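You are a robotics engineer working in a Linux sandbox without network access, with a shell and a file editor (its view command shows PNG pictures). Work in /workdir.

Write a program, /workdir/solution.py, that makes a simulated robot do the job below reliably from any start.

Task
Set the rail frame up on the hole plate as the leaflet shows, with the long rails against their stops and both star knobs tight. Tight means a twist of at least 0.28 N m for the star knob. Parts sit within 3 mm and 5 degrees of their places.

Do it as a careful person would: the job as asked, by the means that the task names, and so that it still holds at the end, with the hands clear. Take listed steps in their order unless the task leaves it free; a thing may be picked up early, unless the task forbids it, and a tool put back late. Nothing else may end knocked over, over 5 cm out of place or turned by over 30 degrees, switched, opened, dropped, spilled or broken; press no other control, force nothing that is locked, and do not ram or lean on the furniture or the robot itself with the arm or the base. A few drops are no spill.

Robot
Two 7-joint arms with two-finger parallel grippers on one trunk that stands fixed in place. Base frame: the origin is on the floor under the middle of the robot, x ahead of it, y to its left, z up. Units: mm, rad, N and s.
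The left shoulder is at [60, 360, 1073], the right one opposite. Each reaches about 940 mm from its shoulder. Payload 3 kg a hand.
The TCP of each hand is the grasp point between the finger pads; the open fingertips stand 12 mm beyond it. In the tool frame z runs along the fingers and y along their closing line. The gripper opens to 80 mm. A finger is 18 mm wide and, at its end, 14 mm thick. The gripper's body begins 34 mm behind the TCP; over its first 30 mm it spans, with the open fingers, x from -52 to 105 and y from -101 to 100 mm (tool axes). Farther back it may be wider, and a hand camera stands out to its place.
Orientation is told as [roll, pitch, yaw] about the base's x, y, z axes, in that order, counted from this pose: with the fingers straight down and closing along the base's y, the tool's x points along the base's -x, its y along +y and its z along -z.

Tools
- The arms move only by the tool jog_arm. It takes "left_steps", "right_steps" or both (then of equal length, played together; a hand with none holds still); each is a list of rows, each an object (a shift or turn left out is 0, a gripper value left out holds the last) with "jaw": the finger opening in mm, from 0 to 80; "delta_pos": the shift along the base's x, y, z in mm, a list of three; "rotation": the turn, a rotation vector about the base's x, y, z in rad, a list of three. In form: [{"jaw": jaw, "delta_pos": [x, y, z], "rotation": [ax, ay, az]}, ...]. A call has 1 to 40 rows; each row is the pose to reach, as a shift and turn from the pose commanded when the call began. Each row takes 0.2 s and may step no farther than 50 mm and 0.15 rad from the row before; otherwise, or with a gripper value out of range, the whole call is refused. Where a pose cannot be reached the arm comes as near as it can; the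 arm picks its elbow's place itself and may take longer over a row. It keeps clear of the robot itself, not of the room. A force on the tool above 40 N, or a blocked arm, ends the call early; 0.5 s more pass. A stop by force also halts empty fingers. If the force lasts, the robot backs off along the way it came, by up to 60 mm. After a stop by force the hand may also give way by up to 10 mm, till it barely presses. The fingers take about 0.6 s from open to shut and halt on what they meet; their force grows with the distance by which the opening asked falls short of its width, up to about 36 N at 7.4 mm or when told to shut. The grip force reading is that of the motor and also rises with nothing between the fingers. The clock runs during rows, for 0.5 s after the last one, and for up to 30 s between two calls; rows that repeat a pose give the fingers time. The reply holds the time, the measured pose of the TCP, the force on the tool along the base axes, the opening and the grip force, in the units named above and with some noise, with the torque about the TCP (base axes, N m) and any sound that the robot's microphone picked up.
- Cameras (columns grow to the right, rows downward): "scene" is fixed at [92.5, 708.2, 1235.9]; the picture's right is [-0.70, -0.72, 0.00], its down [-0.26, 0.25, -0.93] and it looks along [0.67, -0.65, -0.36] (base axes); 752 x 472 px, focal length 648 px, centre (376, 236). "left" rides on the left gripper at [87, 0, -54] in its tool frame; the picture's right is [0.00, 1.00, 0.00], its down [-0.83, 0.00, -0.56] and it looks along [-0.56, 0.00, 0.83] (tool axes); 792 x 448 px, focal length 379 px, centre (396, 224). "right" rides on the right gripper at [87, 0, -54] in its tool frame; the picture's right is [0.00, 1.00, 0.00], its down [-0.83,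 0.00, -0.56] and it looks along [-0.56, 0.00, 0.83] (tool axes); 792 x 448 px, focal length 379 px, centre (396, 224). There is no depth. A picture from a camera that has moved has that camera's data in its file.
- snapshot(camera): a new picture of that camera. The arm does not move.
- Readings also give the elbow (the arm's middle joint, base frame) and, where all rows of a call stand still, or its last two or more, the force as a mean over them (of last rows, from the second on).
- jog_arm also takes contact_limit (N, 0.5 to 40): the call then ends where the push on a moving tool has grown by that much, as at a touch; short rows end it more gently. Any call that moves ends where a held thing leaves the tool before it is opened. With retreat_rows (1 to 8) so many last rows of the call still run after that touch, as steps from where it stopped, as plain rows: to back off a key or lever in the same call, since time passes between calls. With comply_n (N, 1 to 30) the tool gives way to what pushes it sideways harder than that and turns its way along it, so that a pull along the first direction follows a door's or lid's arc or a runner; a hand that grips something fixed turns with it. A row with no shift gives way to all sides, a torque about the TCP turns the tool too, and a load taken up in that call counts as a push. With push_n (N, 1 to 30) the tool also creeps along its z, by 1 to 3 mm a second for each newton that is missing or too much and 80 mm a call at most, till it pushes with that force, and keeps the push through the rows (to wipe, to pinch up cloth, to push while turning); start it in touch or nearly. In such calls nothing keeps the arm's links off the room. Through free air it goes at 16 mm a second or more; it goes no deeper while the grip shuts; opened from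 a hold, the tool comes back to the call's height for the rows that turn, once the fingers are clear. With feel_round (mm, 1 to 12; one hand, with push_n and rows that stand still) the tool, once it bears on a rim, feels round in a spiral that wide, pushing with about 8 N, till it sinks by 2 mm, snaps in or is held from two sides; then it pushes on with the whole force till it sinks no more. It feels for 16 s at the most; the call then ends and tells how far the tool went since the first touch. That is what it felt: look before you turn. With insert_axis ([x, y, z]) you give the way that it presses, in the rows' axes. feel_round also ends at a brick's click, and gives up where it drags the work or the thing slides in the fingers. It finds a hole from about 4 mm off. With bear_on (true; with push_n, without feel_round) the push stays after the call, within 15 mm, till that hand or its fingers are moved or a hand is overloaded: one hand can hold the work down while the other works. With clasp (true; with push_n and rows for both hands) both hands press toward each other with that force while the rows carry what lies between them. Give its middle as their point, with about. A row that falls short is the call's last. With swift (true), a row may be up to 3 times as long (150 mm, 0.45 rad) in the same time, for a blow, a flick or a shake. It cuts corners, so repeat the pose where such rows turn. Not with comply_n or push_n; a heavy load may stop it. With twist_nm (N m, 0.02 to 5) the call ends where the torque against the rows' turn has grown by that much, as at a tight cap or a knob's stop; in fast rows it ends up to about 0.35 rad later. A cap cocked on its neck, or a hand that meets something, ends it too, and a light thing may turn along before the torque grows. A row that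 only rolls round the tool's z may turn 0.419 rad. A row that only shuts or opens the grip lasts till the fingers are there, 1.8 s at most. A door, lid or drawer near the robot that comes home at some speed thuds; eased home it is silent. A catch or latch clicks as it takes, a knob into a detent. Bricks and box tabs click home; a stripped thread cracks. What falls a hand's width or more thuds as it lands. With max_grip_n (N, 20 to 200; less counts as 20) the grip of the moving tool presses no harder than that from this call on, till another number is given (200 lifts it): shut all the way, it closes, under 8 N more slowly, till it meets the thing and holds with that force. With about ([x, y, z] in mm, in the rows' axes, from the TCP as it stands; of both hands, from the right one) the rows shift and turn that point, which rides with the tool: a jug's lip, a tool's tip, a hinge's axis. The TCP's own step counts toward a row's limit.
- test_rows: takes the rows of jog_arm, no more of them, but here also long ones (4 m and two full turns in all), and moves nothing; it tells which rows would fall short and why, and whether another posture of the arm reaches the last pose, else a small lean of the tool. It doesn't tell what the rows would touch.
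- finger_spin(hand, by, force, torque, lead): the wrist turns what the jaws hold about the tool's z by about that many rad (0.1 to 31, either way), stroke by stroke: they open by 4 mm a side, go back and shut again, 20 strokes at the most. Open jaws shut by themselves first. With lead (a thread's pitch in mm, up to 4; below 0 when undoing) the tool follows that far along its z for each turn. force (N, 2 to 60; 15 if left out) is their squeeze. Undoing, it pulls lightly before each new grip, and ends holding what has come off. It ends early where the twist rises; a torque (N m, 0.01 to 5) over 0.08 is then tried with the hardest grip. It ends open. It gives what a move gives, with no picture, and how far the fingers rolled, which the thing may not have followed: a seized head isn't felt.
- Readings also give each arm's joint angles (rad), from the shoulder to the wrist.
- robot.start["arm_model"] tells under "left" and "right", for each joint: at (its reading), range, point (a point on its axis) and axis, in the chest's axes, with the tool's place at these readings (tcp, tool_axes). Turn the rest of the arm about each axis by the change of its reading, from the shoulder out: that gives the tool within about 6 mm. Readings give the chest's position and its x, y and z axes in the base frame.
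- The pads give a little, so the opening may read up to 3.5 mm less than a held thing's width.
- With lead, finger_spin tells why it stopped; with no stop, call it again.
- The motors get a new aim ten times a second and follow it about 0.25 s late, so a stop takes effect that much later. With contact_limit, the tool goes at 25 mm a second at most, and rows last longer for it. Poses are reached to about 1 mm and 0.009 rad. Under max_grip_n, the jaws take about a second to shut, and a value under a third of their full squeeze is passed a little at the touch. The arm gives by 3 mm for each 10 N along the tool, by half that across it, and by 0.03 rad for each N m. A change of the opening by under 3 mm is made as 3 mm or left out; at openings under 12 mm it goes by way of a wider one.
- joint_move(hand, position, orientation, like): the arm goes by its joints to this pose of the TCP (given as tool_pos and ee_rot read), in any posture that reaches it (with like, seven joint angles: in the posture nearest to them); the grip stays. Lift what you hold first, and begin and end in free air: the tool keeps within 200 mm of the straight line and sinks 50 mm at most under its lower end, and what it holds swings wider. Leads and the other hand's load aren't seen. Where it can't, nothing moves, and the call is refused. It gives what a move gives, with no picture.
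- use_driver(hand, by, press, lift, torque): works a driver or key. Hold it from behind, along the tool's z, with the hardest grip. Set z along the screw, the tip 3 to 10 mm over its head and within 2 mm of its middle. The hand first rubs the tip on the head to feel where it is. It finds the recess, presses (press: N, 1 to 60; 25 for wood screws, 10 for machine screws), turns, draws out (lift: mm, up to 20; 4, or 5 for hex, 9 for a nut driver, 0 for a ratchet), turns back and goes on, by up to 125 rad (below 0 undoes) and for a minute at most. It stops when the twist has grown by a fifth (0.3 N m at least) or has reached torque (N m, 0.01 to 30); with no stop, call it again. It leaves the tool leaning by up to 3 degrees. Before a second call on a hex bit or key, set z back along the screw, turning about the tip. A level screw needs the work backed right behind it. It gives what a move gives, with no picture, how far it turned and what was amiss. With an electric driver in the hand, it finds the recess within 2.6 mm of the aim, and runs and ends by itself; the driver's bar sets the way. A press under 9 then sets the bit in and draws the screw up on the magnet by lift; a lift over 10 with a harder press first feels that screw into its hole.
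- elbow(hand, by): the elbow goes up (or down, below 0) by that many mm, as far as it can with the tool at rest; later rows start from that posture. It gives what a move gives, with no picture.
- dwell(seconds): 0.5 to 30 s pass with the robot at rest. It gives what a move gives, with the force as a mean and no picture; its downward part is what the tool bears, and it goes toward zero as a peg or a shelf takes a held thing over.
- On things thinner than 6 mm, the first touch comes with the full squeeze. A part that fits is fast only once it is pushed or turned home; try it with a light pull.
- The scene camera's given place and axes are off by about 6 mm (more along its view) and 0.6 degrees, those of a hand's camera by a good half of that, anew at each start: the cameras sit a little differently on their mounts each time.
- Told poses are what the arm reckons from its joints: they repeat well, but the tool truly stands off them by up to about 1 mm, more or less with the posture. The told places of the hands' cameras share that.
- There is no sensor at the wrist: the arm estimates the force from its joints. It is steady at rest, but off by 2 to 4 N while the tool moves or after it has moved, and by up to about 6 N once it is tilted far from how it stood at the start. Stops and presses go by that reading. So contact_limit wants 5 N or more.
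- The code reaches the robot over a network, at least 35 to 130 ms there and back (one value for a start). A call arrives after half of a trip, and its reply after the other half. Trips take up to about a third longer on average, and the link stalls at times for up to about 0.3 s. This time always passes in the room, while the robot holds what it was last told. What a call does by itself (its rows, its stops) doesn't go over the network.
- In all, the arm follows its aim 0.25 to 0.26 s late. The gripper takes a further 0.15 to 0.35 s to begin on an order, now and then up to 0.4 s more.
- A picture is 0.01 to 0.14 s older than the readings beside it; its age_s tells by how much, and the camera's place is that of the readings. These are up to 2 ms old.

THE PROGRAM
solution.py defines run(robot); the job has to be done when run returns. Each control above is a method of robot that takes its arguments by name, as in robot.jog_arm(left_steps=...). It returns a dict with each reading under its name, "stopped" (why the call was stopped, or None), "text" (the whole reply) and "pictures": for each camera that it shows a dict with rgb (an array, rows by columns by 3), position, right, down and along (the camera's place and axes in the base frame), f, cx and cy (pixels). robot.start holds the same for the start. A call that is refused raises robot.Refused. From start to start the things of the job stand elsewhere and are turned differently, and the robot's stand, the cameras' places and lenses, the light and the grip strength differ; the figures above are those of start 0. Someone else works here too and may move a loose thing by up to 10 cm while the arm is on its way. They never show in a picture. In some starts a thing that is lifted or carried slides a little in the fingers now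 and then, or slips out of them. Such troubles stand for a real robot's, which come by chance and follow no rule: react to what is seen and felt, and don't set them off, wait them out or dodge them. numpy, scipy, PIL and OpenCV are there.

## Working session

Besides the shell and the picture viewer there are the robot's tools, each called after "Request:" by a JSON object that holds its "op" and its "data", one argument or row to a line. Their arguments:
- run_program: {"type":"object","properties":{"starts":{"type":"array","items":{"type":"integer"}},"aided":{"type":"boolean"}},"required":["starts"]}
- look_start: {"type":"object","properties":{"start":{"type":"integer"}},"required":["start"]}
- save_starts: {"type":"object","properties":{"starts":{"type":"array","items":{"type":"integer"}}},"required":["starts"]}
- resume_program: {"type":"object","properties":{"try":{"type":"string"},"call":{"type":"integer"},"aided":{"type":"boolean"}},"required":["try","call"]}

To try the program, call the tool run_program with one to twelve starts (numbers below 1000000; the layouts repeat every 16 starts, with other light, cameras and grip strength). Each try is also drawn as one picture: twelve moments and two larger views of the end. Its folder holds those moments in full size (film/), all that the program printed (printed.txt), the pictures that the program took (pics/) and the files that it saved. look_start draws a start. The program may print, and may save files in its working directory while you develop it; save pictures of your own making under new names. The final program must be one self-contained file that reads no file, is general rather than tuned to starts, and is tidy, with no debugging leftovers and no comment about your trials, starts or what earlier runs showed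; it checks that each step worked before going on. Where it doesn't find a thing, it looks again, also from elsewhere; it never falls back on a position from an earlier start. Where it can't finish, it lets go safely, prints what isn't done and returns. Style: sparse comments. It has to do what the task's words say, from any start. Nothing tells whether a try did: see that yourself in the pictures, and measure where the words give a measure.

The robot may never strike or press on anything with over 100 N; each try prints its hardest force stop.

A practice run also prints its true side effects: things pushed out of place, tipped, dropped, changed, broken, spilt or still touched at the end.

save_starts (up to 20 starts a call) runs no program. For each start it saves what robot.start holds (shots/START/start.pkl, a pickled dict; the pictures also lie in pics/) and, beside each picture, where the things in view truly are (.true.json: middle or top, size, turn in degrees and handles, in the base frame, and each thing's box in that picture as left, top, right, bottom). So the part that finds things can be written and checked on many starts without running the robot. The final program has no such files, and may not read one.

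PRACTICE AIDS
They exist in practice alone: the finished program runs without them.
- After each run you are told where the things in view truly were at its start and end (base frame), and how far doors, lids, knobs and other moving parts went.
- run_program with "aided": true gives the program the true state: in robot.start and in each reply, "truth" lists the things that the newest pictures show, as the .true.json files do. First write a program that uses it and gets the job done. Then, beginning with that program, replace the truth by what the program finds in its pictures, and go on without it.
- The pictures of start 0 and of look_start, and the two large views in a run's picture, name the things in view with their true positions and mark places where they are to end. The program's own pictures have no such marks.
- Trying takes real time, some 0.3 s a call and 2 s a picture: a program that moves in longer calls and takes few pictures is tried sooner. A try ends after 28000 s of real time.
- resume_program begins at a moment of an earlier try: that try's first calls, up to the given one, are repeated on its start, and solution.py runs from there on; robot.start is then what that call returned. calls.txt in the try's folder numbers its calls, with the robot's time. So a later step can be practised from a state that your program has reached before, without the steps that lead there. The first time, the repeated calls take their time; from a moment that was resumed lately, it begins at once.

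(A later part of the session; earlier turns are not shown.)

```bash
cd /workdir && cat src/d_plate.py src/e_fit.py
```

```text
# ---------------------------------------------------------------- the plate

PITCH = 50.0
HOLES = np.array([[x, y, 0] for x in range(-100, 101, 50) for y in range(-175, 176, 50)
                  if (x, abs(y)) != (0, 75)], float)


def dark_spots(picture):
    grey = picture.rgb.mean(2)
    ground = cv2.medianBlur(grey.astype(np.uint8), 61).astype(np.float32)
    spots = []
    mask = (grey + 3 < 0.68 * (ground + 3)).astype(np.uint8)
    for contour in cv2.findContours(mask, cv2.RETR_EXTERNAL, cv2.CHAIN_APPROX_NONE)[0]:
        area = cv2.contourArea(contour)
        if 20 < area < 2000 and len(contour) > 5:
            middle, (a, b), _ = cv2.fitEllipse(contour)
            if min(a, b) > 0.45 * max(a, b) and area > 0.88 * np.pi * a * b / 4:
                spots.append(middle)
    return np.array(spots).reshape(-1, 2)


def find_plate(picture):
    """The plate's pose from its hole grid alone; the pitch gives the height."""
    spots = dark_spots(picture)
    if len(spots) < 25:
        return None
    q = picture.on_level(spots, picture.eye[2] - 1)[:, :2] - picture.eye[:2]
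    steps = q[:, None] - q
    length = np.linalg.norm(steps, axis=2) + 9 * np.eye(len(q))
    steps = steps[np.abs(length / np.median(length.min(1)) - 1.02) < 0.1]
    yaw = np.angle(np.exp(4j * np.arctan2(steps[:, 1], steps[:, 0])).sum()) / 4
    depth = PITCH / np.linalg.norm(steps, axis=1).mean()
    R = turn(z=yaw)
    q = depth * q @ R[:2, :2]
    middles = (q[:, None] - HOLES[:, :2]).reshape(-1, 2)
    votes = (np.linalg.norm(middles[:, None] - middles, axis=2) < 9).sum(1)
    off = np.linalg.norm(middles - middles[votes.argmax()], axis=1)
    if votes.max() < 28 or votes[off > 25].max() > votes.max() - 3:
        return None
    return pose(picture.eye + R @ np.r_[middles[off < 9].mean(0), -depth], R)


def measure_holes(picture, plate, search):
    """The holes that show as dark discs: their places on the plate and in the picture."""
    angles = np.linspace(0, 2 * np.pi, 40, endpoint=False)
    ring = np.stack([np.cos(angles), np.sin(angles), 0 * angles], 1)
    design = np.c_[ring[:, :2], np.ones(len(ring))]
    grey = picture.rgb.mean(2)
    found = []
    for hole in HOLES:
        middle, radius = apply(plate, hole), 8.0
        if not picture.shows(middle + 10 * ring).all():
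            continue
        for span in (search, 1.5, 1.5):
            radii = radius + np.linspace(-span, span, 61)
            profile = sample(grey, picture.project(middle + ring[:, None] * radii[:, None]))
            rise = np.gradient(cv2.GaussianBlur(profile, (21, 1), 9 / span), axis=1)
            reach, weight = radii[rise.argmax(1)], np.ones(len(ring))
            for _ in range(6):
                x = np.linalg.lstsq(design * weight[:, None], reach * weight, rcond=None)[0]
                miss = design @ x - reach
                weight = 1 / np.sqrt(1 + (miss / 0.2) ** 2)
            middle, radius = middle + [x[0], x[1], 0], x[2]
        if np.mean(np.abs(miss) < 0.35) > 0.7 and 7.3 < radius < 8.7:
            found.append(np.r_[hole, picture.project(middle)])
    found = np.array(found).reshape(-1, 5)
    return found[:, :3], found[:, 3:]


def snap_to_spots(picture, plate):
    """The plate, shifted by less than half a pitch so that its holes meet the dark spots."""
    spots = picture.on_level(dark_spots(picture), plate[2, 3])
    shifts = (spots[:, None] - apply(plate, HOLES)).reshape(-1, 3)
    shifts = shifts[np.linalg.norm(shifts, axis=1) < 0.4 * PITCH]
    return shifted(plate, np.median(shifts, axis=0)) if len(shifts) > 4 else plate


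def calibrate(pictures, plate):
    """The camera's error on its mount, the plate's pose and the median miss in pixels."""
    def plate_at(x):
        return pose(x[6:9], turn(z=x[9]))

    def misses(x):
        rows = []
        for picture, (holes, uv) in zip(pictures, views):
            picture.correct(x[:6])
            rows.append((picture.project(apply(plate_at(x), holes)) - uv).ravel())
        return np.concatenate(rows + [x[:6] / [30, 30, 30, 0.05, 0.05, 0.05]])

    x = np.r_[np.zeros(6), plate[:3, 3], heading(plate)]
    views = [measure_holes(p, snap_to_spots(p, plate), 4.5) for p in pictures]
    for _ in range(2):
        x = least_squares(misses, x, loss='soft_l1', f_scale=0.4, x_scale='jac').x
        miss = np.median(np.abs(misses(x)))
        views = [measure_holes(p, plate_at(x), 2.0) for p in pictures]
    if sum(len(holes) > 7 for holes, _ in views) < 4:
        miss = np.inf
    return x[:6], plate_at(x), miss


def plate_offset(picture):
    """How far from where it is reckoned the plate appears in one picture."""
    holes, uv = measure_holes(picture, np.eye(4), 2.0)
    if len(holes) < 3:
        return np.zeros(3)
    return np.median(picture.on_level(uv, 0.0) - holes, axis=0)


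# ---------------------------------------------------------------- finding parts

def resting(slide=20.0, rise=0.6, tip=1e-4):
    """How far a part that lies on something may be from a guess: three shifts, three turns."""
    return np.array([slide, slide, rise, tip, tip, 0.3])


def convincing(shape, score):
    """A long rail's sides match anywhere along it, so it needs a score that its ends must share in."""
    return score > (0.58 if shape is LONG_RAIL else 0.42 if isinstance(shape, Block) else 0.35)


def seen_edges(picture, shape, T, covers=()):
    """A part's visible edge points, with their normals in the picture, pixels to a mm and sides."""
    rows = shape.outline(apply(inverse(T), picture.eye))
    points = apply(T, rows[:, :3])
    step = picture.project(points + rows[:, 3:6] @ T[:3, :3].T) - picture.project(points)
    scale = picture.f / np.maximum((points - picture.eye) @ picture.camera[:3, 2], 1)
    keep = picture.shows(points) & (np.linalg.norm(step, axis=1) > 0.2 * scale)
    if shape in PEGS and T[2, 3] < -17 and lean(T) < 0.3:
        keep &= rows[:, 2] >= 20
    for cover in covers:
        back = inverse(cover.pose)
        keep &= ~cover.shape.hides(apply(back, points), apply(back, picture.eye))
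    return points[keep], unit(step[keep]) @ [[0, 1], [-1, 0]], scale[keep], rows[keep, 6]


def nearest_edges(picture, uv, normals, reach):
    """For each point, the offset in pixels to the likeliest edge within reach, and its clearness."""
    def strength(tensor, offsets):
        values = sample(tensor, uv[:, None] + normals[:, None] * offsets[..., None])
        return edge_strength(values, normals[:, :1], normals[:, 1:])

    shares = np.linspace(-1, 1, 41)
    profile = strength(picture.tensor, reach[:, None] * shares)
    inner = profile[:, 1:-1]
    clear = picture.clearness(inner) * ((inner >= profile[:, :-2]) & (inner > profile[:, 2:]))
    best = (clear * np.sqrt(inner) * np.exp(-1.2 * shares[1:-1] ** 2)).argmax(1)
    offset = shares[best + 1] * reach
    for _ in range(2):
        fan = offset[:, None] + np.linspace(-1.5, 1.5, 7)
        mass = strength(picture.linear, fan) ** 3 + 1e-9
        offset = (fan * mass).sum(1) / mass.sum(1)
    return offset, clear[np.arange(len(uv)), best]


def fit(pictures, shape, guess, spread, frame=None, reach=4.0, covers=(), rounds=6):
    """Fits a part's outline; returns its pose and how well the pictures bear it out, from 0 to 1.

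    `spread` says how freely it may shift along and turn about the axes of `frame`.
    """
    frame = pose(guess[:3, 3]) if frame is None else frame
    x, T = np.zeros(6), guess
    for span in np.geomspace(reach, 0.8, 6)[::6 // rounds]:
        found = []
        for picture in pictures:
            points, normals, scale, sides = seen_edges(picture, shape, T, covers)
            if len(points) < 12:
                continue
            uv, width = picture.project(points), np.maximum(span * scale, 2.5)
            push = np.stack([10 * ((picture.project(points + 0.1 * axis) - uv) * normals).sum(1)
                             for axis in frame[:3, :3].T], 1)
            slope = np.c_[push, np.cross(apply(inverse(frame), points), push)]
            found.append((slope, *nearest_edges(picture, uv, normals, width), width, sides))
        if not found:
            return guess, 0.0
        slope, offset, clear, width, sides = map(np.concatenate, zip(*found))
        step = np.zeros(6)
        for soft in (1.0, 0.5, 0.3, 0.25, 0.25):
            weight = 0.3 * clear / (1 + ((offset - slope @ step) / (soft * width)) ** 2) ** 2
            normal = slope.T @ (slope * weight[:, None]) + np.diag(spread ** -2.0)
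            step = np.linalg.solve(normal, slope.T @ (weight * offset) - x / spread ** 2)
        x = x + step
        T = moved_in(frame, pose(x[:3], turn(*x[3:])), guess)
    support = clear * np.exp(-((offset - slope @ step) / (0.5 * width)) ** 2)
    weakest = min([support[sides == k].mean() for k in range(5) if (sides == k).sum() > 7] + [support.mean()])
    return T, 0.6 * support.mean() + 0.4 * weakest


def locate(pictures, shape, guess, spread, covers=()):
    """Like `fit`, but also tries a knob's lobes at other angles and a long rail farther along itself."""
    guesses = [spun(guess, k * shape.period / 4) for k in range(4)] if shape is KNOB else [guess]
    fits = [fit(pictures, shape, T, spread, covers=covers) for T in guesses]
    if shape is LONG_RAIL and 0.25 < fits[0][1] < 0.65:
        fits += [fit(pictures, shape, fits[0][0] @ pose([along, 0, 0]), spread, covers=covers)
                 for along in range(-57, 58, 6)]
    T, score = max(fits, key=lambda found: found[1])
    twist = heading(inverse(guess) @ T)
    return spun(T, wrap(twist, shape.period) - twist if shape.period else 0), score


def triangulate(pictures, shape, guess, covers):
    """A stray part's pose from several pictures; the first gave the guess, at an unsure height and lean."""
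    sight = (pictures[0].eye - guess[:3, 3]) / (pictures[0].eye[2] - guess[2, 3])
    middle, free = pose(apply(guess, shape.height / 2 * UP)), resting(6.0, 4.0, 0.15)
    steep = min(0.3, 30 / shape.length)
    guesses = [shifted(guess, rise * sight) for rise in (0, 6, -6, 12, -12, 19)]
    guesses += [moved_in(middle, pose(rise * sight, turn(steep * np.cos(a), steep * np.sin(a))), guess)
                for rise in (-3, 7) for a in np.arange(6) * np.pi / 3]
    guesses += [moved_in(middle @ pose(R=guess[:3, :3]), pose(R=turn(x=roll)), guess) for roll in (-0.4, 0.4, -0.75, 0.75)]
    T = max((fit(pictures, shape, T, free, covers=covers) for T in guesses), key=lambda found: found[1])[0]
    T, score = locate(pictures, shape, T, free, covers)
    if lean(T) < 0.12:
        level, merit = locate(pictures, shape, pose(T[:3, 3], turn(z=heading(T))), resting(3.0, 3.0), covers)
        if merit > score - 0.04:
            return level, merit
    return T, score


def colour_patches(picture, shape, others):
    """The middles, in pixels, of the patches that have the colour of a part's core, outside the other things."""
    warmth = picture.tone[..., 1] - picture.tone[..., 2]
    mask = ((warmth < -0.5 if shape is PIN else warmth > 0.6) * picture.unhidden).astype(np.uint8)
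    for cloud in others:
        corners = np.rint(picture.project(cloud[picture.shows(cloud, border=-60)])).astype(np.int32)
        if len(corners):
            cv2.fillConvexPoly(mask, cv2.convexHull(corners), 0)
    for operation in (cv2.MORPH_CLOSE, cv2.MORPH_OPEN):
        mask = cv2.morphologyEx(mask, operation, np.ones((7, 7), np.uint8))
    *_, boxes, middles = cv2.connectedComponentsWithStats(mask)
    area = boxes[:, cv2.CC_STAT_AREA] * (picture.eye[2] / picture.f) ** 2
    return middles[(area > 90) & (area < 2500)]


def tumbled(pictures, shape, guess, others, covers):
    """A turned part's pose, whichever way it points, from the patch of colour that it shows near a guess."""
    patches = [colour_patches(picture, shape, others) for picture in pictures]
    if not all(map(len, patches)):
        return guess, 0.0
    offsets = np.linalg.norm(patches[0] - pictures[0].project(apply(guess, shape.core * UP)), axis=1)
    if offsets.min() > 70:
        return guess, 0.0
    sight = np.vstack([pictures[0].on_level(patches[0][[offsets.argmin()]], z) for z in range(-22, 80, 2)])
    misses = sum(np.linalg.norm(picture.project(sight)[:, None] - middles, axis=2).min(1)
                 for picture, middles in zip(pictures, patches))
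    core, free = pose(sight[misses.argmin()]), resting(6.0, 6.0, 0.2)
    guesses = [core @ pose(R=turn(z=2.4 * n) @ turn(y=np.arccos(z))) @ pose(-shape.core * UP)
               for n, z in enumerate(np.linspace(-1, 1, 170))]
    rough = sorted((fit(pictures[1:], shape, T, free, reach=6.0, rounds=3) for T in guesses), key=lambda f: -f[1])
    return max((locate(pictures, shape, T, free, covers) for T, _ in rough[:8]), key=lambda found: found[1])


def on_edge(pictures, shape, guess):
    """The pose of a washer that stands on its edge, on the table or the plate, near a guess."""
    seen = pictures[0].project(apply(guess, [shape.height / 2 * UP]))
    middles = [pictures[0].on_level(seen, level + shape.width / 2)[0] for level in (TABLE, 0)]
    guesses = [pose(middle, turn(z=yaw) @ turn(y=QUARTER)) @ pose((aside - shape.height / 2) * UP)
               for middle in middles for yaw in np.arange(0, np.pi, 0.35) for aside in (0, -6, 6)]
    return max((fit(pictures, shape, T, resting(8.0, 1.0), reach=5.0) for T in guesses), key=lambda found: found[1])


def held_at(picture, shape, expected):
    """A held part's pose in the tool frame; it may have slid down or swung between the pads."""
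    guess, across = picture.tool @ expected, picture.tool[:3, 1]
    frame = pose(picture.tool[:3, 3], turn(z=np.arctan2(-across[0], across[1])))
    firm, slack = np.array([[0.8, 0.5, 0.8, 0.008, 0.012, 0.008], [0.8, 0.5, 3.0, 0.008, 0.05, 0.008]])
    T, score = fit([picture], shape, guess, firm, frame, reach=2.5)
    first = score  #D
    score += 0.03
    for drop, swing in itertools.product((0, 3, 6, 10, -3), (0, -0.08, 0.08, -0.17, 0.17, -0.28, 0.28)):
        other = moved_in(frame, pose(-drop * UP, turn(y=swing)), guess)
        for reach in (3.0, 1.5):
            other, merit = fit([picture], shape, other, slack, frame, reach)
            if merit < score - 0.15:
                break
        merit -= 0.003 * abs(drop) + 0.1 * abs(swing)
        if merit > score:
            T, score = other, merit
    change = inverse(frame) @ T @ inverse(guess) @ frame  #D
    note('grip', shape.name, change[:3, 3], 1000 * rotvec(change[:3, :3]), round(first, 2), round(score, 2))  #D
    overlay(picture, shape, T, 'grip')  #D
    return inverse(picture.tool) @ T


def coloured_right(picture, shape, T):
    points = apply(T, shape.skin)
    points = points[picture.shows(points)]
    if len(points) < 0.25 * len(shape.skin):
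        return False
    light, red, blue = sample(picture.tone, picture.project(points)).T
    warmth, tones = red - blue, np.percentile(picture.tone[::4, ::4, 0], [50, 85])
    if shape.colour is None:
        return True
    if shape.colour == 'blue':
        return np.mean(warmth < -0.5) > 0.3
    if shape.colour == 'orange':
        return np.mean(warmth > 0.55) > 0.25
    if shape.colour == 'black':
        return np.mean((light < tones[1] - 0.1) & (warmth > -0.55) | (warmth > 0.55)) > 0.65
    return np.mean((np.abs(warmth) < 0.55) & ((light > tones[0] - 0.2) | (shape.colour == 'grey'))) > 0.65


def top_view(picture, level, cell):
    """Edge clearness in twelve directions on a level, as maps over x and y, and their corner."""
    corners = picture.on_level(np.array([[0, 0], [1, 0], [0, 1], [1, 1]]) * picture.size, level)[:, :2]
    low = np.maximum(corners.min(0), picture.eye[:2] - 420)
    high = np.minimum(corners.max(0), picture.eye[:2] + 420)
    xs, ys = (np.arange(a, b, cell) for a, b in zip(low, high))
    uv = picture.project(lattice(xs, ys, level)).reshape(len(xs), len(ys), 2)
    by_x, by_y = np.gradient(uv, axis=0), np.gradient(uv, axis=1)
    tensor = sample(cv2.GaussianBlur(picture.tensor, (0, 0), 0.8), uv)
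    inside = ((uv > 2) & (uv < picture.size - 3)).all(-1) & (sample(picture.unhidden, uv) > 0.5)
    maps = []
    for angle in np.arange(12) * np.pi / 12:
        along = unit(np.cos(angle) * by_x + np.sin(angle) * by_y).astype(np.float32)
        strength = edge_strength(tensor, along[..., 1], -along[..., 0])
        maps.append(np.where(inside, picture.clearness(0.5 * strength), 0.2))
    return np.array(maps, np.float32), low


def top_matches(picture, shape, rest, count=14):
    """Poses, like `rest` but shifted and turned on its level, at which a part's top matches best."""
    cell = 1.5 if shape.length > 50 else 1.0
    rows = shape.outline(apply(inverse(rest), 2000 * UP))
    rows = np.c_[apply(rest, rows[:, :3]), rows[:, 3:6] @ rest[:3, :3].T]
    rows = rows[rows[:, 2] > rows[:, 2].max() - 5.5]
    rows = rows[::max(1, len(rows) // 60)]
    maps, low = top_view(picture, rows[:, 2].mean(), cell)
    extent = np.linalg.norm(rows[:, :2], axis=1).max()
    pad = int(extent / cell) + 2
    nx, ny = maps.shape[1:]
    maps = np.pad(maps, ((0, 0), (pad, pad), (pad, pad)), constant_values=0.2)
    best, best_yaw = np.zeros((2, nx, ny), np.float32)
    for yaw in np.arange(0, shape.period + 1e-6, 1.5 * cell / extent):
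        places = np.rint(rows[:, :3] @ turn(z=yaw).T / cell).astype(int) + pad
        bins = np.rint((np.arctan2(rows[:, 4], rows[:, 3]) + yaw) * 12 / np.pi).astype(int) % 12
        total = np.zeros((nx, ny), np.float32)
        for (i, j, _), k in zip(places, bins):
            total += maps[k, i:i + nx, j:j + ny]
        best_yaw[total > best] = yaw
        best = np.maximum(best, total)
    peaks = np.argwhere((best == cv2.dilate(best, np.ones((13, 13), np.uint8))) & (best > 0.3 * len(rows)))
    peaks = peaks[np.argsort(-best[tuple(peaks.T)])[:count]]
    return [pose([*(low + cell * at), 0], turn(z=best_yaw[tuple(at)])) @ rest for at in peaks]


def in_view(picture, shape, T):
    return picture.shows(apply(T, shape.cloud)).mean()


def sightings(picture, shape, rests, spread):
    """The parts of one kind that a picture shows, as (pose, score), the surest first."""
    guesses = [T for rest in rests for T in top_matches(picture, shape, rest)]
    fits = [locate([picture], shape, T, spread) for T in guesses if in_view(picture, shape, T) > 0.7]
    return sorted(((T, score) for T, score in fits if score > 0.3 and coloured_right(picture, shape, T)),
                  key=lambda found: -found[1])


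def find_leaflet(picture):
    """The pose of the leaflet's leaning board, from where its white foot meets the table."""
    xs, ys = np.arange(120, 300, 2.0), np.arange(-420, 420, 2.0)
    points = lattice(xs, ys, TABLE)
    light = np.where(picture.shows(points), sample(picture.tone, picture.project(points))[:, 0], np.nan)
    light = light.reshape(len(xs), len(ys))
    rise = (light[4:] - light[:-4] > 0.2) & (light[4:] > np.nanpercentile(light, 92) - 0.6)
    foot = np.c_[xs[rise.argmax(0) + 3], ys][rise.any(0)]
    best = foot[:0]
    for skew in np.arange(-0.4, 0.4, 0.01):
        across = foot @ [1, -skew]
        on_line = np.abs(across[:, None] - across) < 3
        if len(foot) and on_line.sum(1).max() > len(best):
            best = foot[on_line[on_line.sum(1).argmax()]]
    if len(best) < 110:
        return None
    skew, offset = np.polyfit(best[:, 1], best[:, 0], 1)
    y = np.percentile(best[:, 1], [3, 97]).mean()
    board = pose([offset + skew * y, y, TABLE], turn(z=-np.arctan(skew) - QUARTER) @ turn(x=1.066))
    return board @ pose([0, LEAFLET.width / 2, -LEAFLET.height])
```

```bash
cd /workdir && cat src/f_hand.py src/g_plan.py
```

```text
# ---------------------------------------------------------------- the hands

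HAND_BOXES = [([-21, -102, -100], [21, 102, -34]), ([-53, -23, -85], [-20, 23, -39]),
              ([70, -24, -85], [106, 24, -42]), ([20, -12, -100], [80, 12, -60]),
              ([-55, -55, -260], [55, 55, -90])]
CRUISE = 135.0


def clearance(tool, jaw, cloud, floor=TABLE):
    """The least gap between a hand at this pose and the table or a cloud of points."""
    low, high = np.array(finger_boxes(jaw) + HAND_BOXES, np.float32).transpose(1, 0, 2)
    middle, half = (low + high) / 2, (high - low) / 2
    gap = (apply(tool, middle)[:, 2] - half @ np.abs(tool[2, :3])).min() - floor
    local = apply(inverse(tool), cloud).astype(np.float32)
    for m, h in zip(middle, half):
        gap = (np.abs(local - m) - h).max(1).min(initial=gap)
    return gap


def hand_cloud(tool, jaw):
    fingers = [box_points(*box, 4.0) for box in finger_boxes(jaw)]
    return apply(tool, np.vstack(fingers + [box_points(*box, 13.0) for box in HAND_BOXES]))


class Hand:
    def __init__(self, robot, name):
        self.robot, self.name = robot, name
        self.side = 1 if name == 'left' else -1
        self.plate = np.eye(4)
        self.mount = np.zeros(6)
        self.bias = np.zeros(3)
        self.reply = robot.start
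        self.part = self.grip = self.width = self.source = None

    def read(self, key):
        return self.reply[f'{self.name}_{key}']

    @property
    def tool(self):
        R = Rotation.from_euler('xyz', self.read('ee_rot')).as_matrix() @ FINGERS_DOWN
        return inverse(self.plate) @ pose(np.array(self.read('tool_pos')) - self.bias, R)

    @property
    def shoulder(self):
        return apply(inverse(self.plate), [60.0, 360.0 * self.side, 1073.0])

    def look(self):
        raw = self.robot.snapshot(camera=self.name)['pictures'][self.name]
        picture = Picture(raw, self.read('opening'), self.mount, self.plate)
        self.bias = self.bias + 0.3 * self.plate[:3, :3] @ (self.tool[:3, 3] - picture.tool[:3, 3])
        return picture

    def wrist(self, T):
        """How far the wrist is from the shoulder at a pose, and about how far its last joint is turned."""
        z = T[:3, 2]
        out = T[:3, 3] - 207 * z - self.shoulder
        radial = out - (out @ z) * z
        stretch = np.hypot(np.linalg.norm(radial) - 88, out @ z)
        roll = self.side * np.arctan2(radial @ T[:3, 1], -radial @ T[:3, 0])
        return stretch, 0.85 + wrap(roll - 0.85)

    def reaches(self, T, longest=713.0):
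        stretch, roll = self.wrist(T)
        return stretch < longest and -2.05 < roll < 3.8

    def within_reach(self, T):
        """A pose in free air, drawn toward the shoulder as far as the arm needs."""
        beyond = max(0.0, self.wrist(T)[0] - 712)
        return shifted(T, 1.2 * beyond * unit((self.shoulder - T[:3, 3]) * [1, 1, 0]))

    def unwound(self, T):
        """A pose as place, yaw and lean, the yaw counted the way that the last joint allows."""
        z = T[:3, 2]
        swing = np.cross(-UP, z)
        swing = unit(swing) * np.arctan2(np.linalg.norm(swing), -z[2])
        yaw = heading(turn(*-swing) @ T[:3, :3] @ FINGERS_DOWN)
        out = T[:3, 3] - self.shoulder
        about = np.arctan2(out[1], out[0]) - self.side * self.wrist(T)[1]
        yaw = about + wrap(yaw - about)
        return np.r_[T[:3, 3], yaw, (turn(z=-yaw) @ swing)[:2]]

    def call(self, control, **arguments):
        self.reply = getattr(self.robot, control)(**arguments)
        log_call(self, control, arguments)  #D
        stopped = self.reply['stopped']
        if self.part and (self.read('opening') < 8 or 'left the tool' in (stopped or '')):
            part, self.part = self.part, None
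            part.lose(self.tool)
            raise Setback(f'the {part.shape.name} slipped out of the fingers')
        return stopped

    def play(self, rows, **options):
        return self.call('jog_arm', **{f'{self.name}_steps': rows}, **options)

    def between(self, A, B, step):
        """Poses on the straight way from A to B, a row apart, with a gentle start and end."""
        a, b = self.unwound(A), self.unwound(B)
        way, angle = np.linalg.norm(b[:3] - a[:3]), abs(b[3] - a[3]) + np.linalg.norm(b[4:] - a[4:])
        count = int(max(way / step, angle / 0.125, (way + 140 * angle) / 45)) + 1
        shares = np.r_[0.5, np.arange(1.5, count), count] if count > 2 and step > 10 else np.arange(1, count + 1)
        stations = a + np.outer(shares / count, b - a)
        return [pose(x[:3], turn(z=x[3]) @ turn(x[4], x[5]) @ FINGERS_DOWN) for x in stations]

    def move(self, *poses, step=45.0, jaw=None, **options):
        """Goes through the poses in straight lines; returns why it stopped short, if it did."""
        start = self.tool
        rows = [T for A, B in zip((start, *poses), poses) for T in self.between(A, B, step)]
        rows = [self.within_reach(T) if T[2, 3] > CRUISE - 5 else T for T in rows + rows[-1:]]
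        to_base = self.plate[:3, :3]
        while rows:
            batch, rows = rows[:40], rows[40:]
            steps = [{'delta_pos': (to_base @ (T[:3, 3] - start[:3, 3])).tolist(),
                      'rotation': (to_base @ rotvec(T[:3, :3] @ start[:3, :3].T)).tolist(),
                      **({} if jaw is None else {'jaw': float(jaw)})} for T in batch]
            stopped = self.play(steps, **options)
            start = batch[-1]
            if stopped or self.miss(start) > 10 or askew(self.tool, start) > 0.1:
                return stopped or 'out of reach'
        return None

    def miss(self, T):
        return np.linalg.norm(self.tool[:3, 3] - T[:3, 3])

    def settle(self, T, within=0.6):
        for _ in range(3):
            self.move(T, step=10)
            if apart(self.tool, T) < within and askew(self.tool, T) < 0.008:
                break

    def travel(self, T, jaw=None):
        """Goes to a pose by way of a height that clears everything on the table."""
        T = self.within_reach(T) if T[2, 3] > CRUISE - 5 else T
        for attempt in range(4):
            if attempt == 2:
                self.unwind()
            here = self.tool
            near = apart(here, T) < 12 and askew(here, T) < 0.15
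            way = [] if near else [raised(P, CRUISE - P[2, 3]) for P in (here, T) if P[2, 3] < CRUISE - 5]
            if way and here[2, 3] < CRUISE - 5 and jaw is not None:
                self.move(way.pop(0))
            stopped = self.move(*way, T, jaw=jaw)
            if not stopped and self.miss(T) < 4:
                return
            if stopped not in (None, 'out of reach'):
                break
        raise Setback(f'the {self.name} hand did not get where it was sent')

    def unwind(self):
        """Brings an arm whose joints have run to their ends back into the posture in which it began."""
        here = self.tool
        self.move(raised(here, max(0, CRUISE - here[2, 3])), pose([-230, here[1, 3], 260], here[:3, :3]))
        if self.tool[2, 3] > CRUISE - 5:
            position, orientation, like = (self.robot.start[f'{self.name}_{key}']
                                           for key in ('tool_pos', 'ee_rot', 'joint angles'))
            with contextlib.suppress(self.robot.Refused):
                self.call('joint_move', hand=self.name, position=position, orientation=orientation, like=like)

    def feel_to(self, T, step=5.0, force=9.0):
        """Moves gently till it is there or touches something; returns how far it is from the pose."""
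        for _ in range(3):
            before = self.miss(T)
            if not self.move(T, step=step, contact_limit=force) or not 1.5 < self.miss(T) < before - 1.5:
                break
        return self.miss(T)

    def set_jaw(self, jaw):
        self.play([{'jaw': float(jaw)}] * 2)
        return self.read('opening')

    def park(self):
        T = pose([-310, 490 * self.side, 260], aim(self.side * -0.9, 0.1))
        if self.miss(T) > 20:
            self.travel(T)


# ---------------------------------------------------------------- grips

class Grip:
    """A way to hold a part: `tool` is the tool's pose in the part's frame."""

    def __init__(self, width, height, tilt, along=0.0, roll=0.0, yaw=0.0, back=0.0, cost=0.0):
        self.width, self.cost, self.jaw, self.square = width, cost, width + 11, not roll
        self.tool = drawn_back(pose([along, 0, height], turn(x=roll) @ aim(yaw, tilt)), back)


def graded(**choices):
    """Every mix of the choices, each given best first, at a cost that grows with its rank."""
    choices = {key: np.atleast_1d(values) for key, values in choices.items()}
    ranks = itertools.product(*(range(len(values)) for values in choices.values()))
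    return [Grip(cost=0.4 * sum(rank), **{key: choices[key][i] for key, i in zip(choices, rank)}) for rank in ranks]


GRIPS = {
    PIN: graded(width=25, height=[48, 52], tilt=[0.42, 0.3, 0.58]),
    POST: graded(width=22, height=58, tilt=[0.42, 0.3, 0.58]),
    WASHER: graded(width=30, height=[9, 12, 15], tilt=[0.3, 0.15, 0.45, 0]),
    KNOB: graded(width=41.5, height=[29, 33], tilt=[0.0, 0.2, 0.4], yaw=np.pi / 2),
    BAR: graded(width=25, height=[14, 17], tilt=[0.3, 0.4, 0.15]),
    SHORT_RAIL: graded(width=40, height=[28, 32], tilt=[0.36, 0.25, 0.48], along=[-12, -22, -32, 12, 25],
                       roll=[0, 0.1, -0.1, 0.2, -0.2]),
    LONG_RAIL: graded(width=40, height=[28, 31], tilt=[0.2, 0.46, 0.56], along=[0, 10, -10, 20, -20]),
}

FROM_FOOT = [sign * tilt for tilt in (1.57, 1.85, 2.1, 2.35, 2.6, 2.9) for sign in (-1, 1)]
FROM_HEAD = [sign * tilt for tilt in (1.3, 1.05, 0.8, 0.55, 0.25) for sign in (-1, 1)]
ON_SIDE = [QUARTER, -QUARTER]


def across(shape, tilts, *sections):
    """Grips across a turned part, at sections given as (width, height), in which the fingers touch no more of it."""
    grips = [grip for width, height in sections for grip in graded(width=width, height=height, tilt=tilts, back=[3, 7])]
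    return [grip for grip in grips if clearance(grip.tool, grip.width + 1, shape.cloud, -np.inf) > 0]


def by_ends(shape):
    return graded(width=shape.height, height=shape.height / 2, tilt=0, roll=ON_SIDE, back=[4, 7])


# A fallen part is taken so that its usual grip stays free for the other hand.
FALLEN_GRIPS = {
    PIN: across(PIN, FROM_FOOT, (15.7, 8), (25, 26)),
    POST: across(POST, FROM_FOOT, (15.7, 8), (26, 24)),
    KNOB: across(KNOB, FROM_FOOT[2:], (22, 6), (22, 3)),
    WASHER: [],
    BAR: graded(width=12, height=6, tilt=[0.4, 0.2], along=-60, roll=ON_SIDE, back=5),
    SHORT_RAIL: graded(width=30, height=15, tilt=[0.45, 0.3], along=-38, roll=ON_SIDE, back=10),
    LONG_RAIL: graded(width=30, height=15, tilt=[0.4, 0.2], along=-70, roll=ON_SIDE, back=8),
}

# Further grips, good enough to move a part from an awkward spot to a better one.
MAKESHIFT_GRIPS = {
    PIN: across(PIN, FROM_FOOT + FROM_HEAD, (25, 36), (25, 52)) + by_ends(PIN),
    POST: across(POST, FROM_FOOT + FROM_HEAD, (16, 41), (22, 58)) + across(POST, FROM_HEAD, (26, 24)) + by_ends(POST),
    KNOB: across(KNOB, FROM_FOOT + FROM_HEAD, (41.5, 28), (22, 6)) + by_ends(KNOB),
    WASHER: graded(width=30, height=[13, 16.5], tilt=[0.3, 0.45, 0.6, 0, -0.2], roll=[0, 0.12, -0.12]),
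    BAR: graded(width=25, height=[15, 18], tilt=[0.3, 0.5, 0.65, 0], along=[-25, -45, -65, 30, 60]),
    SHORT_RAIL: graded(width=40, height=[30, 34], tilt=[0.6, 0.75, 0], along=[-25, -36, 0, 30], roll=[0, 0.15, -0.15])
    + graded(width=30, height=15, tilt=[0.3, 0.55, 0], along=[0, -28], roll=ON_SIDE, back=12),
    LONG_RAIL: graded(width=40, height=31, tilt=[0.3, 0], along=[0, 35, -35], roll=[0, 0.15, -0.15])
    + graded(width=30, height=15, tilt=[0.3, 0], along=[0, 30, -30], roll=ON_SIDE, back=12),
}


# The gap in mm that a hand keeps from other things. Its model is generous, so at a pinch it may feel its way closer.
MARGIN, TIGHT = 0.5, -3.0


def spins(shape, grip):
    """The turns about its own axis that leave a part feeling the same to the fingers."""
    step = np.pi if isinstance(shape, Block) else shape.period / 2 if grip.width > 40 and shape.period else 0.16
    return np.arange(0, 2 * np.pi - 0.01, step)


def pose_cost(hand, tool, jaw, cloud, margin):
    if tool[2, 2] > -0.5 or not hand.reaches(tool, 713.5 - margin):
        return np.inf
    gap = min(clearance(tool, jaw, cloud), clearance(raised(tool, 22), jaw, cloud) + 1)
    stretch, roll = hand.wrist(tool)
    awkward = 0.25 * abs(roll - 2.8) + 5 * max(0, roll - 3.55) + 0.05 * max(0, stretch - 695) + 2 * abs(tool[2, 1])
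    return np.inf if gap < margin else awkward + 0.3 * max(0, 4.5 - gap) ** 2


def best_tool(hand, where, shape, grip, cloud, margin=MARGIN):
    """The cheapest of the like poses in which a hand can hold a part, with its cost."""
    options = (spun(where, angle) @ grip.tool for angle in spins(shape, grip))
    return min(((pose_cost(hand, T, grip.jaw, cloud, margin), T) for T in options), key=lambda option: option[0])


def meeting(giver, taker, cloud):
    """How one hand can pass its part to the other: (giver's tool, taker's tool, taker's grip), or None."""
    shape, held = giver.part.shape, inverse(giver.grip)
    body = hand_cloud(held, giver.width + 11)
    best, least = None, np.inf
    for grip in (grip for grip in GRIPS[shape] if grip.square):
        for angle in spins(shape, grip)[::1 if shape.period else 2]:
            tool = spun(np.eye(4), angle) @ grip.tool
            gap = min(clearance(drawn_back(tool, way), grip.jaw, body, floor=-np.inf) for way in (0, 20))
            cost = grip.cost + 0.3 * max(0, 6 - gap) ** 2 - 3 * held[:3, 2] @ tool[:3, 2]
            if gap < 1 or cost > least:
                continue
            down, aside = unit(held[:3, 2] + tool[:3, 2]), giver.side * unit(tool[:3, 2] - held[:3, 2])
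            for yaw, z in itertools.product((0, 0.35, -0.35, 0.7, -0.7), (95, 125, 175)):
                T = pose([-70, 0, z], turn(z=yaw) @ turn(y=-0.2) @ np.array([np.cross(down, aside), aside, -down]))
                tools = {giver: T @ held, taker: T @ tool}
                total = cost + abs(yaw) + z / 50 + sum(0.3 * (hand.wrist(P)[1] - 0.85) ** 2 for hand, P in tools.items())
                if total < least and all(hand.reaches(P) and clearance(P, 60, cloud) > 15 for hand, P in tools.items()):
                    best, least = (*tools.values(), grip), total
    return best
```

```bash
cd /workdir && cat src/h_cell.py src/z_run.py src/x_debug.py src/y_t.py
```

```text
# ---------------------------------------------------------------- knowing where things are

KIT = {LONG_RAIL: 2, SHORT_RAIL: 2, BAR: 2, WASHER: 2, PIN: 6, POST: 1, KNOB: 2, RACK: 1}
STORED_AT = {PIN: TABLE + 6, POST: TABLE + 6, BAR: TABLE + 10, WASHER: TABLE + 10}
STUDS = [pose([0, 75, 0]), pose([0, -75, 0])]
YELLOW_EDGE = box_points([-128, -200, TABLE], [-122, 200, 0], 10)


def stored(shape):
    return pose(STORED_AT.get(shape, TABLE) * UP)


class Bench:
    """The two hands, and what they have seen and felt of the things on the table."""

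    def __init__(self, robot):
        self.robot = robot  #D
        self.hands = self.left, self.right = Hand(robot, 'left'), Hand(robot, 'right')
        self.parts = [Part(shape) for shape, count in KIT.items() for _ in range(count)]
        self.leaflet = Part(LEAFLET)
        self.fixtures = [self.leaflet, Part(PLATE, pose(TABLE * UP))] + [Part(STUD, T) for T in STUDS]
        self.felt = np.zeros((0, 3))

    def other(self, hand):
        return self.left if hand is self.right else self.right

    def hands_by(self, y):
        return (self.left, self.right) if y > 0 else (self.right, self.left)

    def known(self, but=None):
        return [part for part in self.fixtures + self.parts if part.pose is not None and part is not but]

    def obstacles(self, part):
        clouds = [apply(other.pose, other.shape.cloud) for other in self.known(but=part)]
        return np.vstack(clouds + [self.felt])

    def cloud(self, T, part):
        """Points on everything near a pose, with a part reckoned to be at that pose."""
        points = self.obstacles(part)
        near = np.linalg.norm(points[:, :2] - T[:2, 3], axis=1) < max(170, part.shape.length / 2 + 50)
        return np.vstack([points[near], apply(T, part.shape.cloud)])

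    def covers(self, T, part):
        """The things that may hide a part at T from above."""
        return [other for other in self.known(but=part) if other.shape not in (PLATE, RACK, LEAFLET)
                and apart(other.pose, T) < (other.shape.length + part.shape.length) / 2 + 25
                and other.pose[2, 3] + other.shape.height > T[2, 3] + 3]

    def overlaps(self, shape, T, score=0.0):
        """Whether a part at T would be inside the table or a thing; a clear sight overrules other loose kinds."""
        firm = (other for other in self.known() if score < 0.78 or other.shape is shape
                or other.place is not None or other in self.fixtures)
        return any(map(Part(shape, T).clashes, firm)) or apply(T, shape.cloud)[:, 2].min() < TABLE - 5

    def supported(self, shape, T):
        """Whether a part at T would rest on the table, its low tray or a known thing."""
        points = apply(T, shape.cloud)
        return points[:, 2].min() < TABLE + 16 or any(
            other.shape.depth(apply(inverse(other.pose), points)).max() > -5 for other in self.known())

    def room(self, part, T):
        """The gap that a part would leave at T to the other things that reach its height."""
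        around, own = np.split(self.cloud(T, part), [-len(part.shape.cloud)])
        level = own[:, 2].min() + (21 if part.shape in PEGS and lean(T) < 0.3 else 1)
        axes = unit(T[:2, np.argsort(np.abs(T[2, :3]))[:2]].T).T
        around, own = around[around[:, 2] > level, :2] @ axes, own[:, :2] @ axes
        return np.maximum(own.min(0) - around, around - own.max(0)).max(1).min(initial=50)

    def find_plate(self):
        left, right = self.left, self.right
        left.move(pose([470, 470, 1030], aim(np.pi, 0)))
        for x, y, z in ((560, -110, 1060), (600, -20, 1100), (520, -200, 1080), (620, 60, 1060)):
            right.move(pose([x, y, z], aim(np.pi, 0)))
            plate = find_plate(right.look())
            if plate is not None:
                left.plate, right.plate = plate, plate
                return
        raise Trouble('the hole plate was not found')

    def calibrate(self, hand):
        side, pictures = hand.side, []
        views = ((-90, 190, np.pi, 0), (-60, 135, np.pi - 0.7, -0.15), (-60, 150, 1.6, 0),
                 (-20, 160, 0.6, 0.15), (0, 160, -0.2, 0.45), (10, 110, -0.2, 0.35))
        for y in (110, 70):
            for x, z, yaw, tilt in views:
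                hand.move(pose([x, side * y, z], aim(side * yaw, tilt)))
                pictures.append(hand.look())
            mount, plate, miss = calibrate(pictures, np.eye(4))
            if miss < 0.5:
                hand.mount, hand.plate = mount, hand.plate @ plate
                note('CAL', hand.name, mount.round(5).tolist(), hand.plate[:3, 3].round(2).tolist(), round(heading(hand.plate), 5), round(miss, 2))  #D
                return
        raise Trouble(f'the {hand.name} camera could not be calibrated on the plate')

    def overview(self, x, y, height=190, tilt=0.5, hand=None):
        """A picture from above a point of the table, by the nearer hand unless one is given."""
        hand = hand or self.hands_by(y)[0]
        self.other(hand).park()
        hand.travel(pose([np.clip(x - 30, -230, 90), y, height], aim(0, tilt)), jaw=80)
        return hand.look()

    def spot(self, pictures, but=None):
        """Gives the parts whose places are not known yet those that the pictures show, the surest first."""
        def missing(shape):
            return [part for part in self.parts if part.shape is shape and part.pose is None and part.lost is None]

        finds = [(shape, *find) for shape in KIT if shape is not but and missing(shape) for picture in pictures
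                 for find in sightings(picture, shape, [stored(shape)], resting())]
        for shape, T, score in sorted(finds, key=lambda find: (find[0] is RACK) - find[2]):
            if shape is RACK and sum(part.shape in PEGS and apart(part.pose, T) < 85 for part in self.known()) < 5:
                continue
            if missing(shape) and score > 0.45 and convincing(shape, score) and not self.overlaps(shape, T):
                missing(shape)[0].pose = T
                note('spot', shape.name, T[:3, 3], round(score, 2))  #D

    def survey(self):
        self.find_plate()
        pictures = []
        for hand in (self.right, self.left):
            self.other(hand).park()
            self.calibrate(hand)
            for y in (-30, 60, -120):
                if self.leaflet.pose is None:
                    self.leaflet.pose = find_leaflet(self.overview(40, y, tilt=0.8, hand=hand))
                    note('leaflet', self.leaflet.pose is not None and self.leaflet.pose[:3, 3])  #D
            pictures += [self.overview(x, y * hand.side) for x, y in ((60, 350), (-80, 350), (-170, 190))]
        self.spot(pictures)
        for x, y in ((-150, 470), (0, 470), (0, 230), (-170, 0), (0, -230), (0, -470), (-150, -470)):
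            if any(part.pose is None for part in self.parts):
                self.spot([self.overview(x, y)])

    def refind(self, picture, part):
        """Measures a part anew; false if the picture does not show it where it was."""
        T, score = locate([picture], part.shape, part.pose, resting(), self.covers(part.pose, part))
        found = convincing(part.shape, score) and (score > 0.55 or coloured_right(picture, part.shape, T))
        note('refind', part.shape.name, T[:3, 3], T[:3, 3] - part.pose[:3, 3], round(score, 2), found)  #D
        if score < 0.55: overlay(picture, part.shape, T, 'refind')  #D
        if found:
            part.pose = T
        return found

    def coloured_like(self, shape):
        """Points on the known things whose colour could be taken for that of a part's core."""
        kinds = (LEAFLET, PIN) if shape is PIN else (LEAFLET, POST, KNOB, BAR)
        return [apply(part.pose, part.shape.cloud) for part in self.known() if part.shape in kinds] + [YELLOW_EDGE]

    def matches(self, picture, shape, rests, spread, least):
        for T, score in sightings(picture, shape, rests, spread):
            middle = apply(T, shape.height / 2 * UP)
            sight = middle + np.linspace(-0.5, 0.5, 80)[:, None] * (picture.eye - middle)
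            twin = any(part.shape is shape and shape.depth(apply(inverse(part.pose), sight)).max() > 0
                       for part in self.known())
            if score > least and not twin and not self.overlaps(shape, raised(T, 4), score):
                yield T

    def suspects(self, picture, shape, near):
        """Where a picture may show a part: as it is stored, then by its colour, then on any level."""
        yield from self.matches(picture, shape, [stored(shape)], resting(), 0.55)
        if shape.core:
            cores = picture.on_level(colour_patches(picture, shape, self.coloured_like(shape)), 0.0)
            yield from sorted((pose(core - shape.core * UP) for core in cores), key=lambda T: apart(T, near))
        rests = [np.eye(4), shape.on_side()] if isinstance(shape, Block) else [np.eye(4)]
        stray = [raised(rest, level) for rest in rests for level in (TABLE + 2, 0, 30)]
        yield from self.matches(picture, shape, [stored(shape), *stray], resting(20.0, 5.0, 0.1), 0.33)

    def examine(self, picture, part, guess):
        """A suspect's pose and merit, with pictures from two more sides; less where it was sought in vain before."""
        shape, (x, y, _) = part.shape, apply(guess, part.shape.height / 2 * UP)
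        hand, covers = self.hands_by(y)[0], self.covers(guess, part)
        pictures = [picture] + [self.overview(x, y + aside, CRUISE, hand=hand) for aside in (-60, 60)]
        finds = [triangulate(pictures, shape, guess, covers)]
        if shape.core:
            finds.append(tumbled(pictures, shape, guess, self.coloured_like(shape), covers))
        elif shape is WASHER:
            finds.append(on_edge(pictures, shape, guess))
        T, score = max(finds, key=lambda found: found[1])
        note('examine', shape.name, guess[:3, 3], '->', T[:3, 3], 'axis', T[:3, 2], [round(f[1], 2) for f in finds], [bool(coloured_right(p, shape, T)) for p in pictures], self.overlaps(shape, T, score), self.supported(shape, T))  #D
        [overlay(p, shape, T, 'examine') for p in pictures]  #D
        coloured = sum(coloured_right(picture, shape, T) for picture in pictures) > 1
        possible = self.supported(shape, T) and not self.overlaps(shape, T, score)
        doubt = 0.08 * sum(apart(T, before) < 10 for before in part.finds)
        return T, (score - doubt) * (convincing(shape, score) and coloured and possible)

    def review(self, picture, but):
        """Brings the places of the other loose things up to date."""
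        for other in self.parts:
            if other.pose is not None and other.place is None and in_view(picture, other.shape, other.pose) > 0.95:
                if not self.refind(picture, other):
                    other.pose = None
        self.spot([picture], but)

    def search(self, part, near):
        """Looks for a part, first round the place where it was, then all over the table.

        A weak match is taken only after more and more views have shown nothing better.
        """
        part.lose(near)
        places = itertools.product((70, -50, -170), (-470, -310, -150, 0, 150, 310, 470))
        places = [near[:2, 3], *sorted(places, key=lambda xy: np.linalg.norm(xy - near[:2, 3]))]
        tried, best, merit = [], None, 0.0
        for count, (x, y) in enumerate(places):
            wanted = (0.42 if part.shape in PEGS else 0.55 if isinstance(part.shape, Turned) else 0.65) - 0.015 * count
            picture = self.overview(x, y)
            self.review(picture, part.shape)
            fresh = (T for T in self.suspects(picture, part.shape, near) if T[0, 3] > -270
                     and sum(apart(T, before) < 12 for before in tried) < 2)
            for guess in itertools.islice(fresh, 3):
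                tried.append(guess)
                best, merit = max((best, merit), self.examine(picture, part, guess), key=lambda found: found[1])
                if merit > wanted:
                    break
            if merit > wanted:
                for other in filter(Part(part.shape, best).clashes, self.known()):
                    other.pose = None
                part.pose, part.lost = best, None
                part.finds.append(best)
                return self.spot([picture])
        raise Trouble(f'the {part.shape.name} was not found')




def run(robot):
    job = Job(robot)
    steps = job.steps()
    try:
        while steps:
            note('STEP', steps[0][0], round(max(job.right.reply['clock'], job.left.reply['clock'])))  #D
            job.persist(*steps[0][1:])
            save_state(job, '%02d' % (len(job.steps()) - len(steps)))  #D
            steps.pop(0)
        print('The rail frame is set up, and both star knobs are tight.')
    except (Trouble, robot.Refused) as trouble:
        print(f'Stopped: {trouble}. Not done: {", ".join(step[0] for step in steps)}.')
    job.stand_down()
import os, pickle, time
np.set_printoptions(precision=2, suppress=True, linewidth=200)
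LOG = open('log.txt', 'w')
COUNT = [0]


def note(*things):
    print(*things, file=LOG, flush=True)


def log_call(hand, control, arguments):
    r = hand.reply
    rows = arguments.get(hand.name + '_steps', [])
    opts = {k: v for k, v in arguments.items() if not k.endswith('_steps') and k != 'hand'}
    note('  %.1f' % r['clock'], hand.name[0], control[:3], len(rows), opts or '', hand.tool[:3, 3], 'F', hand.read('wrist_force'),
         'jaw', hand.read('opening'), hand.read('grip_force'), r['stopped'] or '', r.get('sound') or '')
    if control != 'jog_arm' or r['stopped'] or 'feel_round' in opts or any(w in r['text'] for w in ('short', 'thud', 'click', 'heard')):
        note('     TEXT', ' | '.join(l for l in r['text'].split('\n') if not l.startswith(('left_', 'right_', 'chest', 'clock', 'truth')))[:600])


def log_truth(reply):
    for t in reply.get('truth') or []:
        if isinstance(t, dict) and 'centre' in t:
            note('   TRUTH', t['name'], np.array(t['centre']) - [780, -20, 768], t.get('yaw'), t.get('size'))


def overlay(picture, shape, T, tag):
    im = cv2.resize((255 * (picture.raw['rgb'] / 255) ** 0.7).astype(np.uint8), None, fx=1.5, fy=1.5, interpolation=cv2.INTER_CUBIC)
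    for u in (picture.project(seen_edges(picture, shape, T)[0]) + 0.5) * 1.5 - 0.5:
        cv2.circle(im, (int(round(u[0] * 16)), int(round(u[1] * 16))), 10, (255, 0, 255), -1, cv2.LINE_AA, 4)
    COUNT[0] += 1
    name = 'o%03d_%s_%s' % (COUNT[0], tag, shape.name.split()[0])
    cv2.imwrite(name + '.jpg', im[..., ::-1])
    pickle.dump(dict(raw=picture.raw, jaw=picture.jaw, camera=picture.camera, tool=picture.tool, T=T, shape=shape.name), open(name + '.pkl', 'wb'))
    note('    ', name)


def save_state(job, name):
    state = dict(hands={h.name: (h.plate, h.mount, h.bias) for h in (job.left, job.right)}, leaflet=job.leaflet.pose,
                 parts=[(p.pose, p.place) for p in job.parts])
    pickle.dump(state, open('state_%s.pkl' % name, 'wb'))
    note('STATE', name, job.robot.dwell(seconds=0.5)['clock'])


def load_state(job, path):
    state = pickle.load(open(path, 'rb'))
    for h in (job.left, job.right):
        h.plate, h.mount, h.bias = state['hands'][h.name]
    L = state['leaflet']
    if L is not None and L.shape != (4, 4):
        a, b = L[0], L[-28]
        L = pose((a + b) / 2 + [0, 6, 0], turn(z=np.arctan2(*(a - b)[1::-1])) @ turn(x=1.066)) @ pose([0, 160, -60])
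    job.leaflet.pose = L
    for p, (T, place) in zip(job.parts, state['parts']):
        p.pose, p.place = T, (T if place is True else None if place is False else place)




DROP = [None]
_carry = Fitter.carry
def carry(self, hand, T):
    if DROP[0] is None:
        return _carry(self, hand, T)
    share, DROP[0] = DROP[0], None
    def move(*poses, **options):
        del hand.move
        hand.move(*poses[:max(1, int(share * len(poses)))])
        part, hand.part = hand.part, None
        note('DROP', part.shape.name, hand.tool[:3, 3])
        hand.set_jaw(hand.width + 8)
        hand.robot.dwell(seconds=2)
        part.lose(hand.tool)
        for t in hand.robot.snapshot(camera='scene').get('truth') or []:
            if t['name'].split()[-1] == part.shape.name.split()[-1] and (t['tilt'] or t['name'][:4] not in 'stop'):
                note('   TRUTH', t['name'], np.array(t['centre']) - [780, -20, 768], t['yaw'], 'tilt', t['tilt'])
        raise Setback('DROP ' + part.shape.name)
    hand.move = move
    return _carry(self, hand, T)
Fitter.carry = carry


def run(robot):
    job = Job(robot)
    rng = np.random.default_rng(int(robot.start['pictures']['scene']['rgb'].sum()))
    steps = job.steps()
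    pins = rng.choice([1, 2, 3, 4, 5, 6], 1)
    chosen = ['stop pin %d' % n for n in pins] + ['earth post', rng.choice(['left', 'right']) + ' short rail', rng.choice(['left', 'right']) + ' washer', rng.choice(['left', 'right']) + ' clamp bar', rng.choice(['left', 'right']) + ' star knob']
    if rng.random() < 0.3: chosen.append(rng.choice(['far', 'near']) + ' long rail')
    for name, *step in steps:
        share = (rng.random() * (0.3 if rng.random() < 0.4 else 0.9)) if name in chosen else None
        DROP[0] = share
        note('STEP', name, round(max(job.right.reply['clock'], job.left.reply['clock'])))
        try:
            job.persist(*step)
        except Trouble as e:
            print(name, 'FAILED', e)
            note('FAILED', e)
            job.parts = [p for p in job.parts if p.lost is None]
            job.stand_down()
        except Exception as e:
            import traceback
            print(name, 'EXC', repr(e)); note('EXC', traceback.format_exc())
        save_state(job, '%02d' % [s[0] for s in steps].index(name))
    job.stand_down()
```

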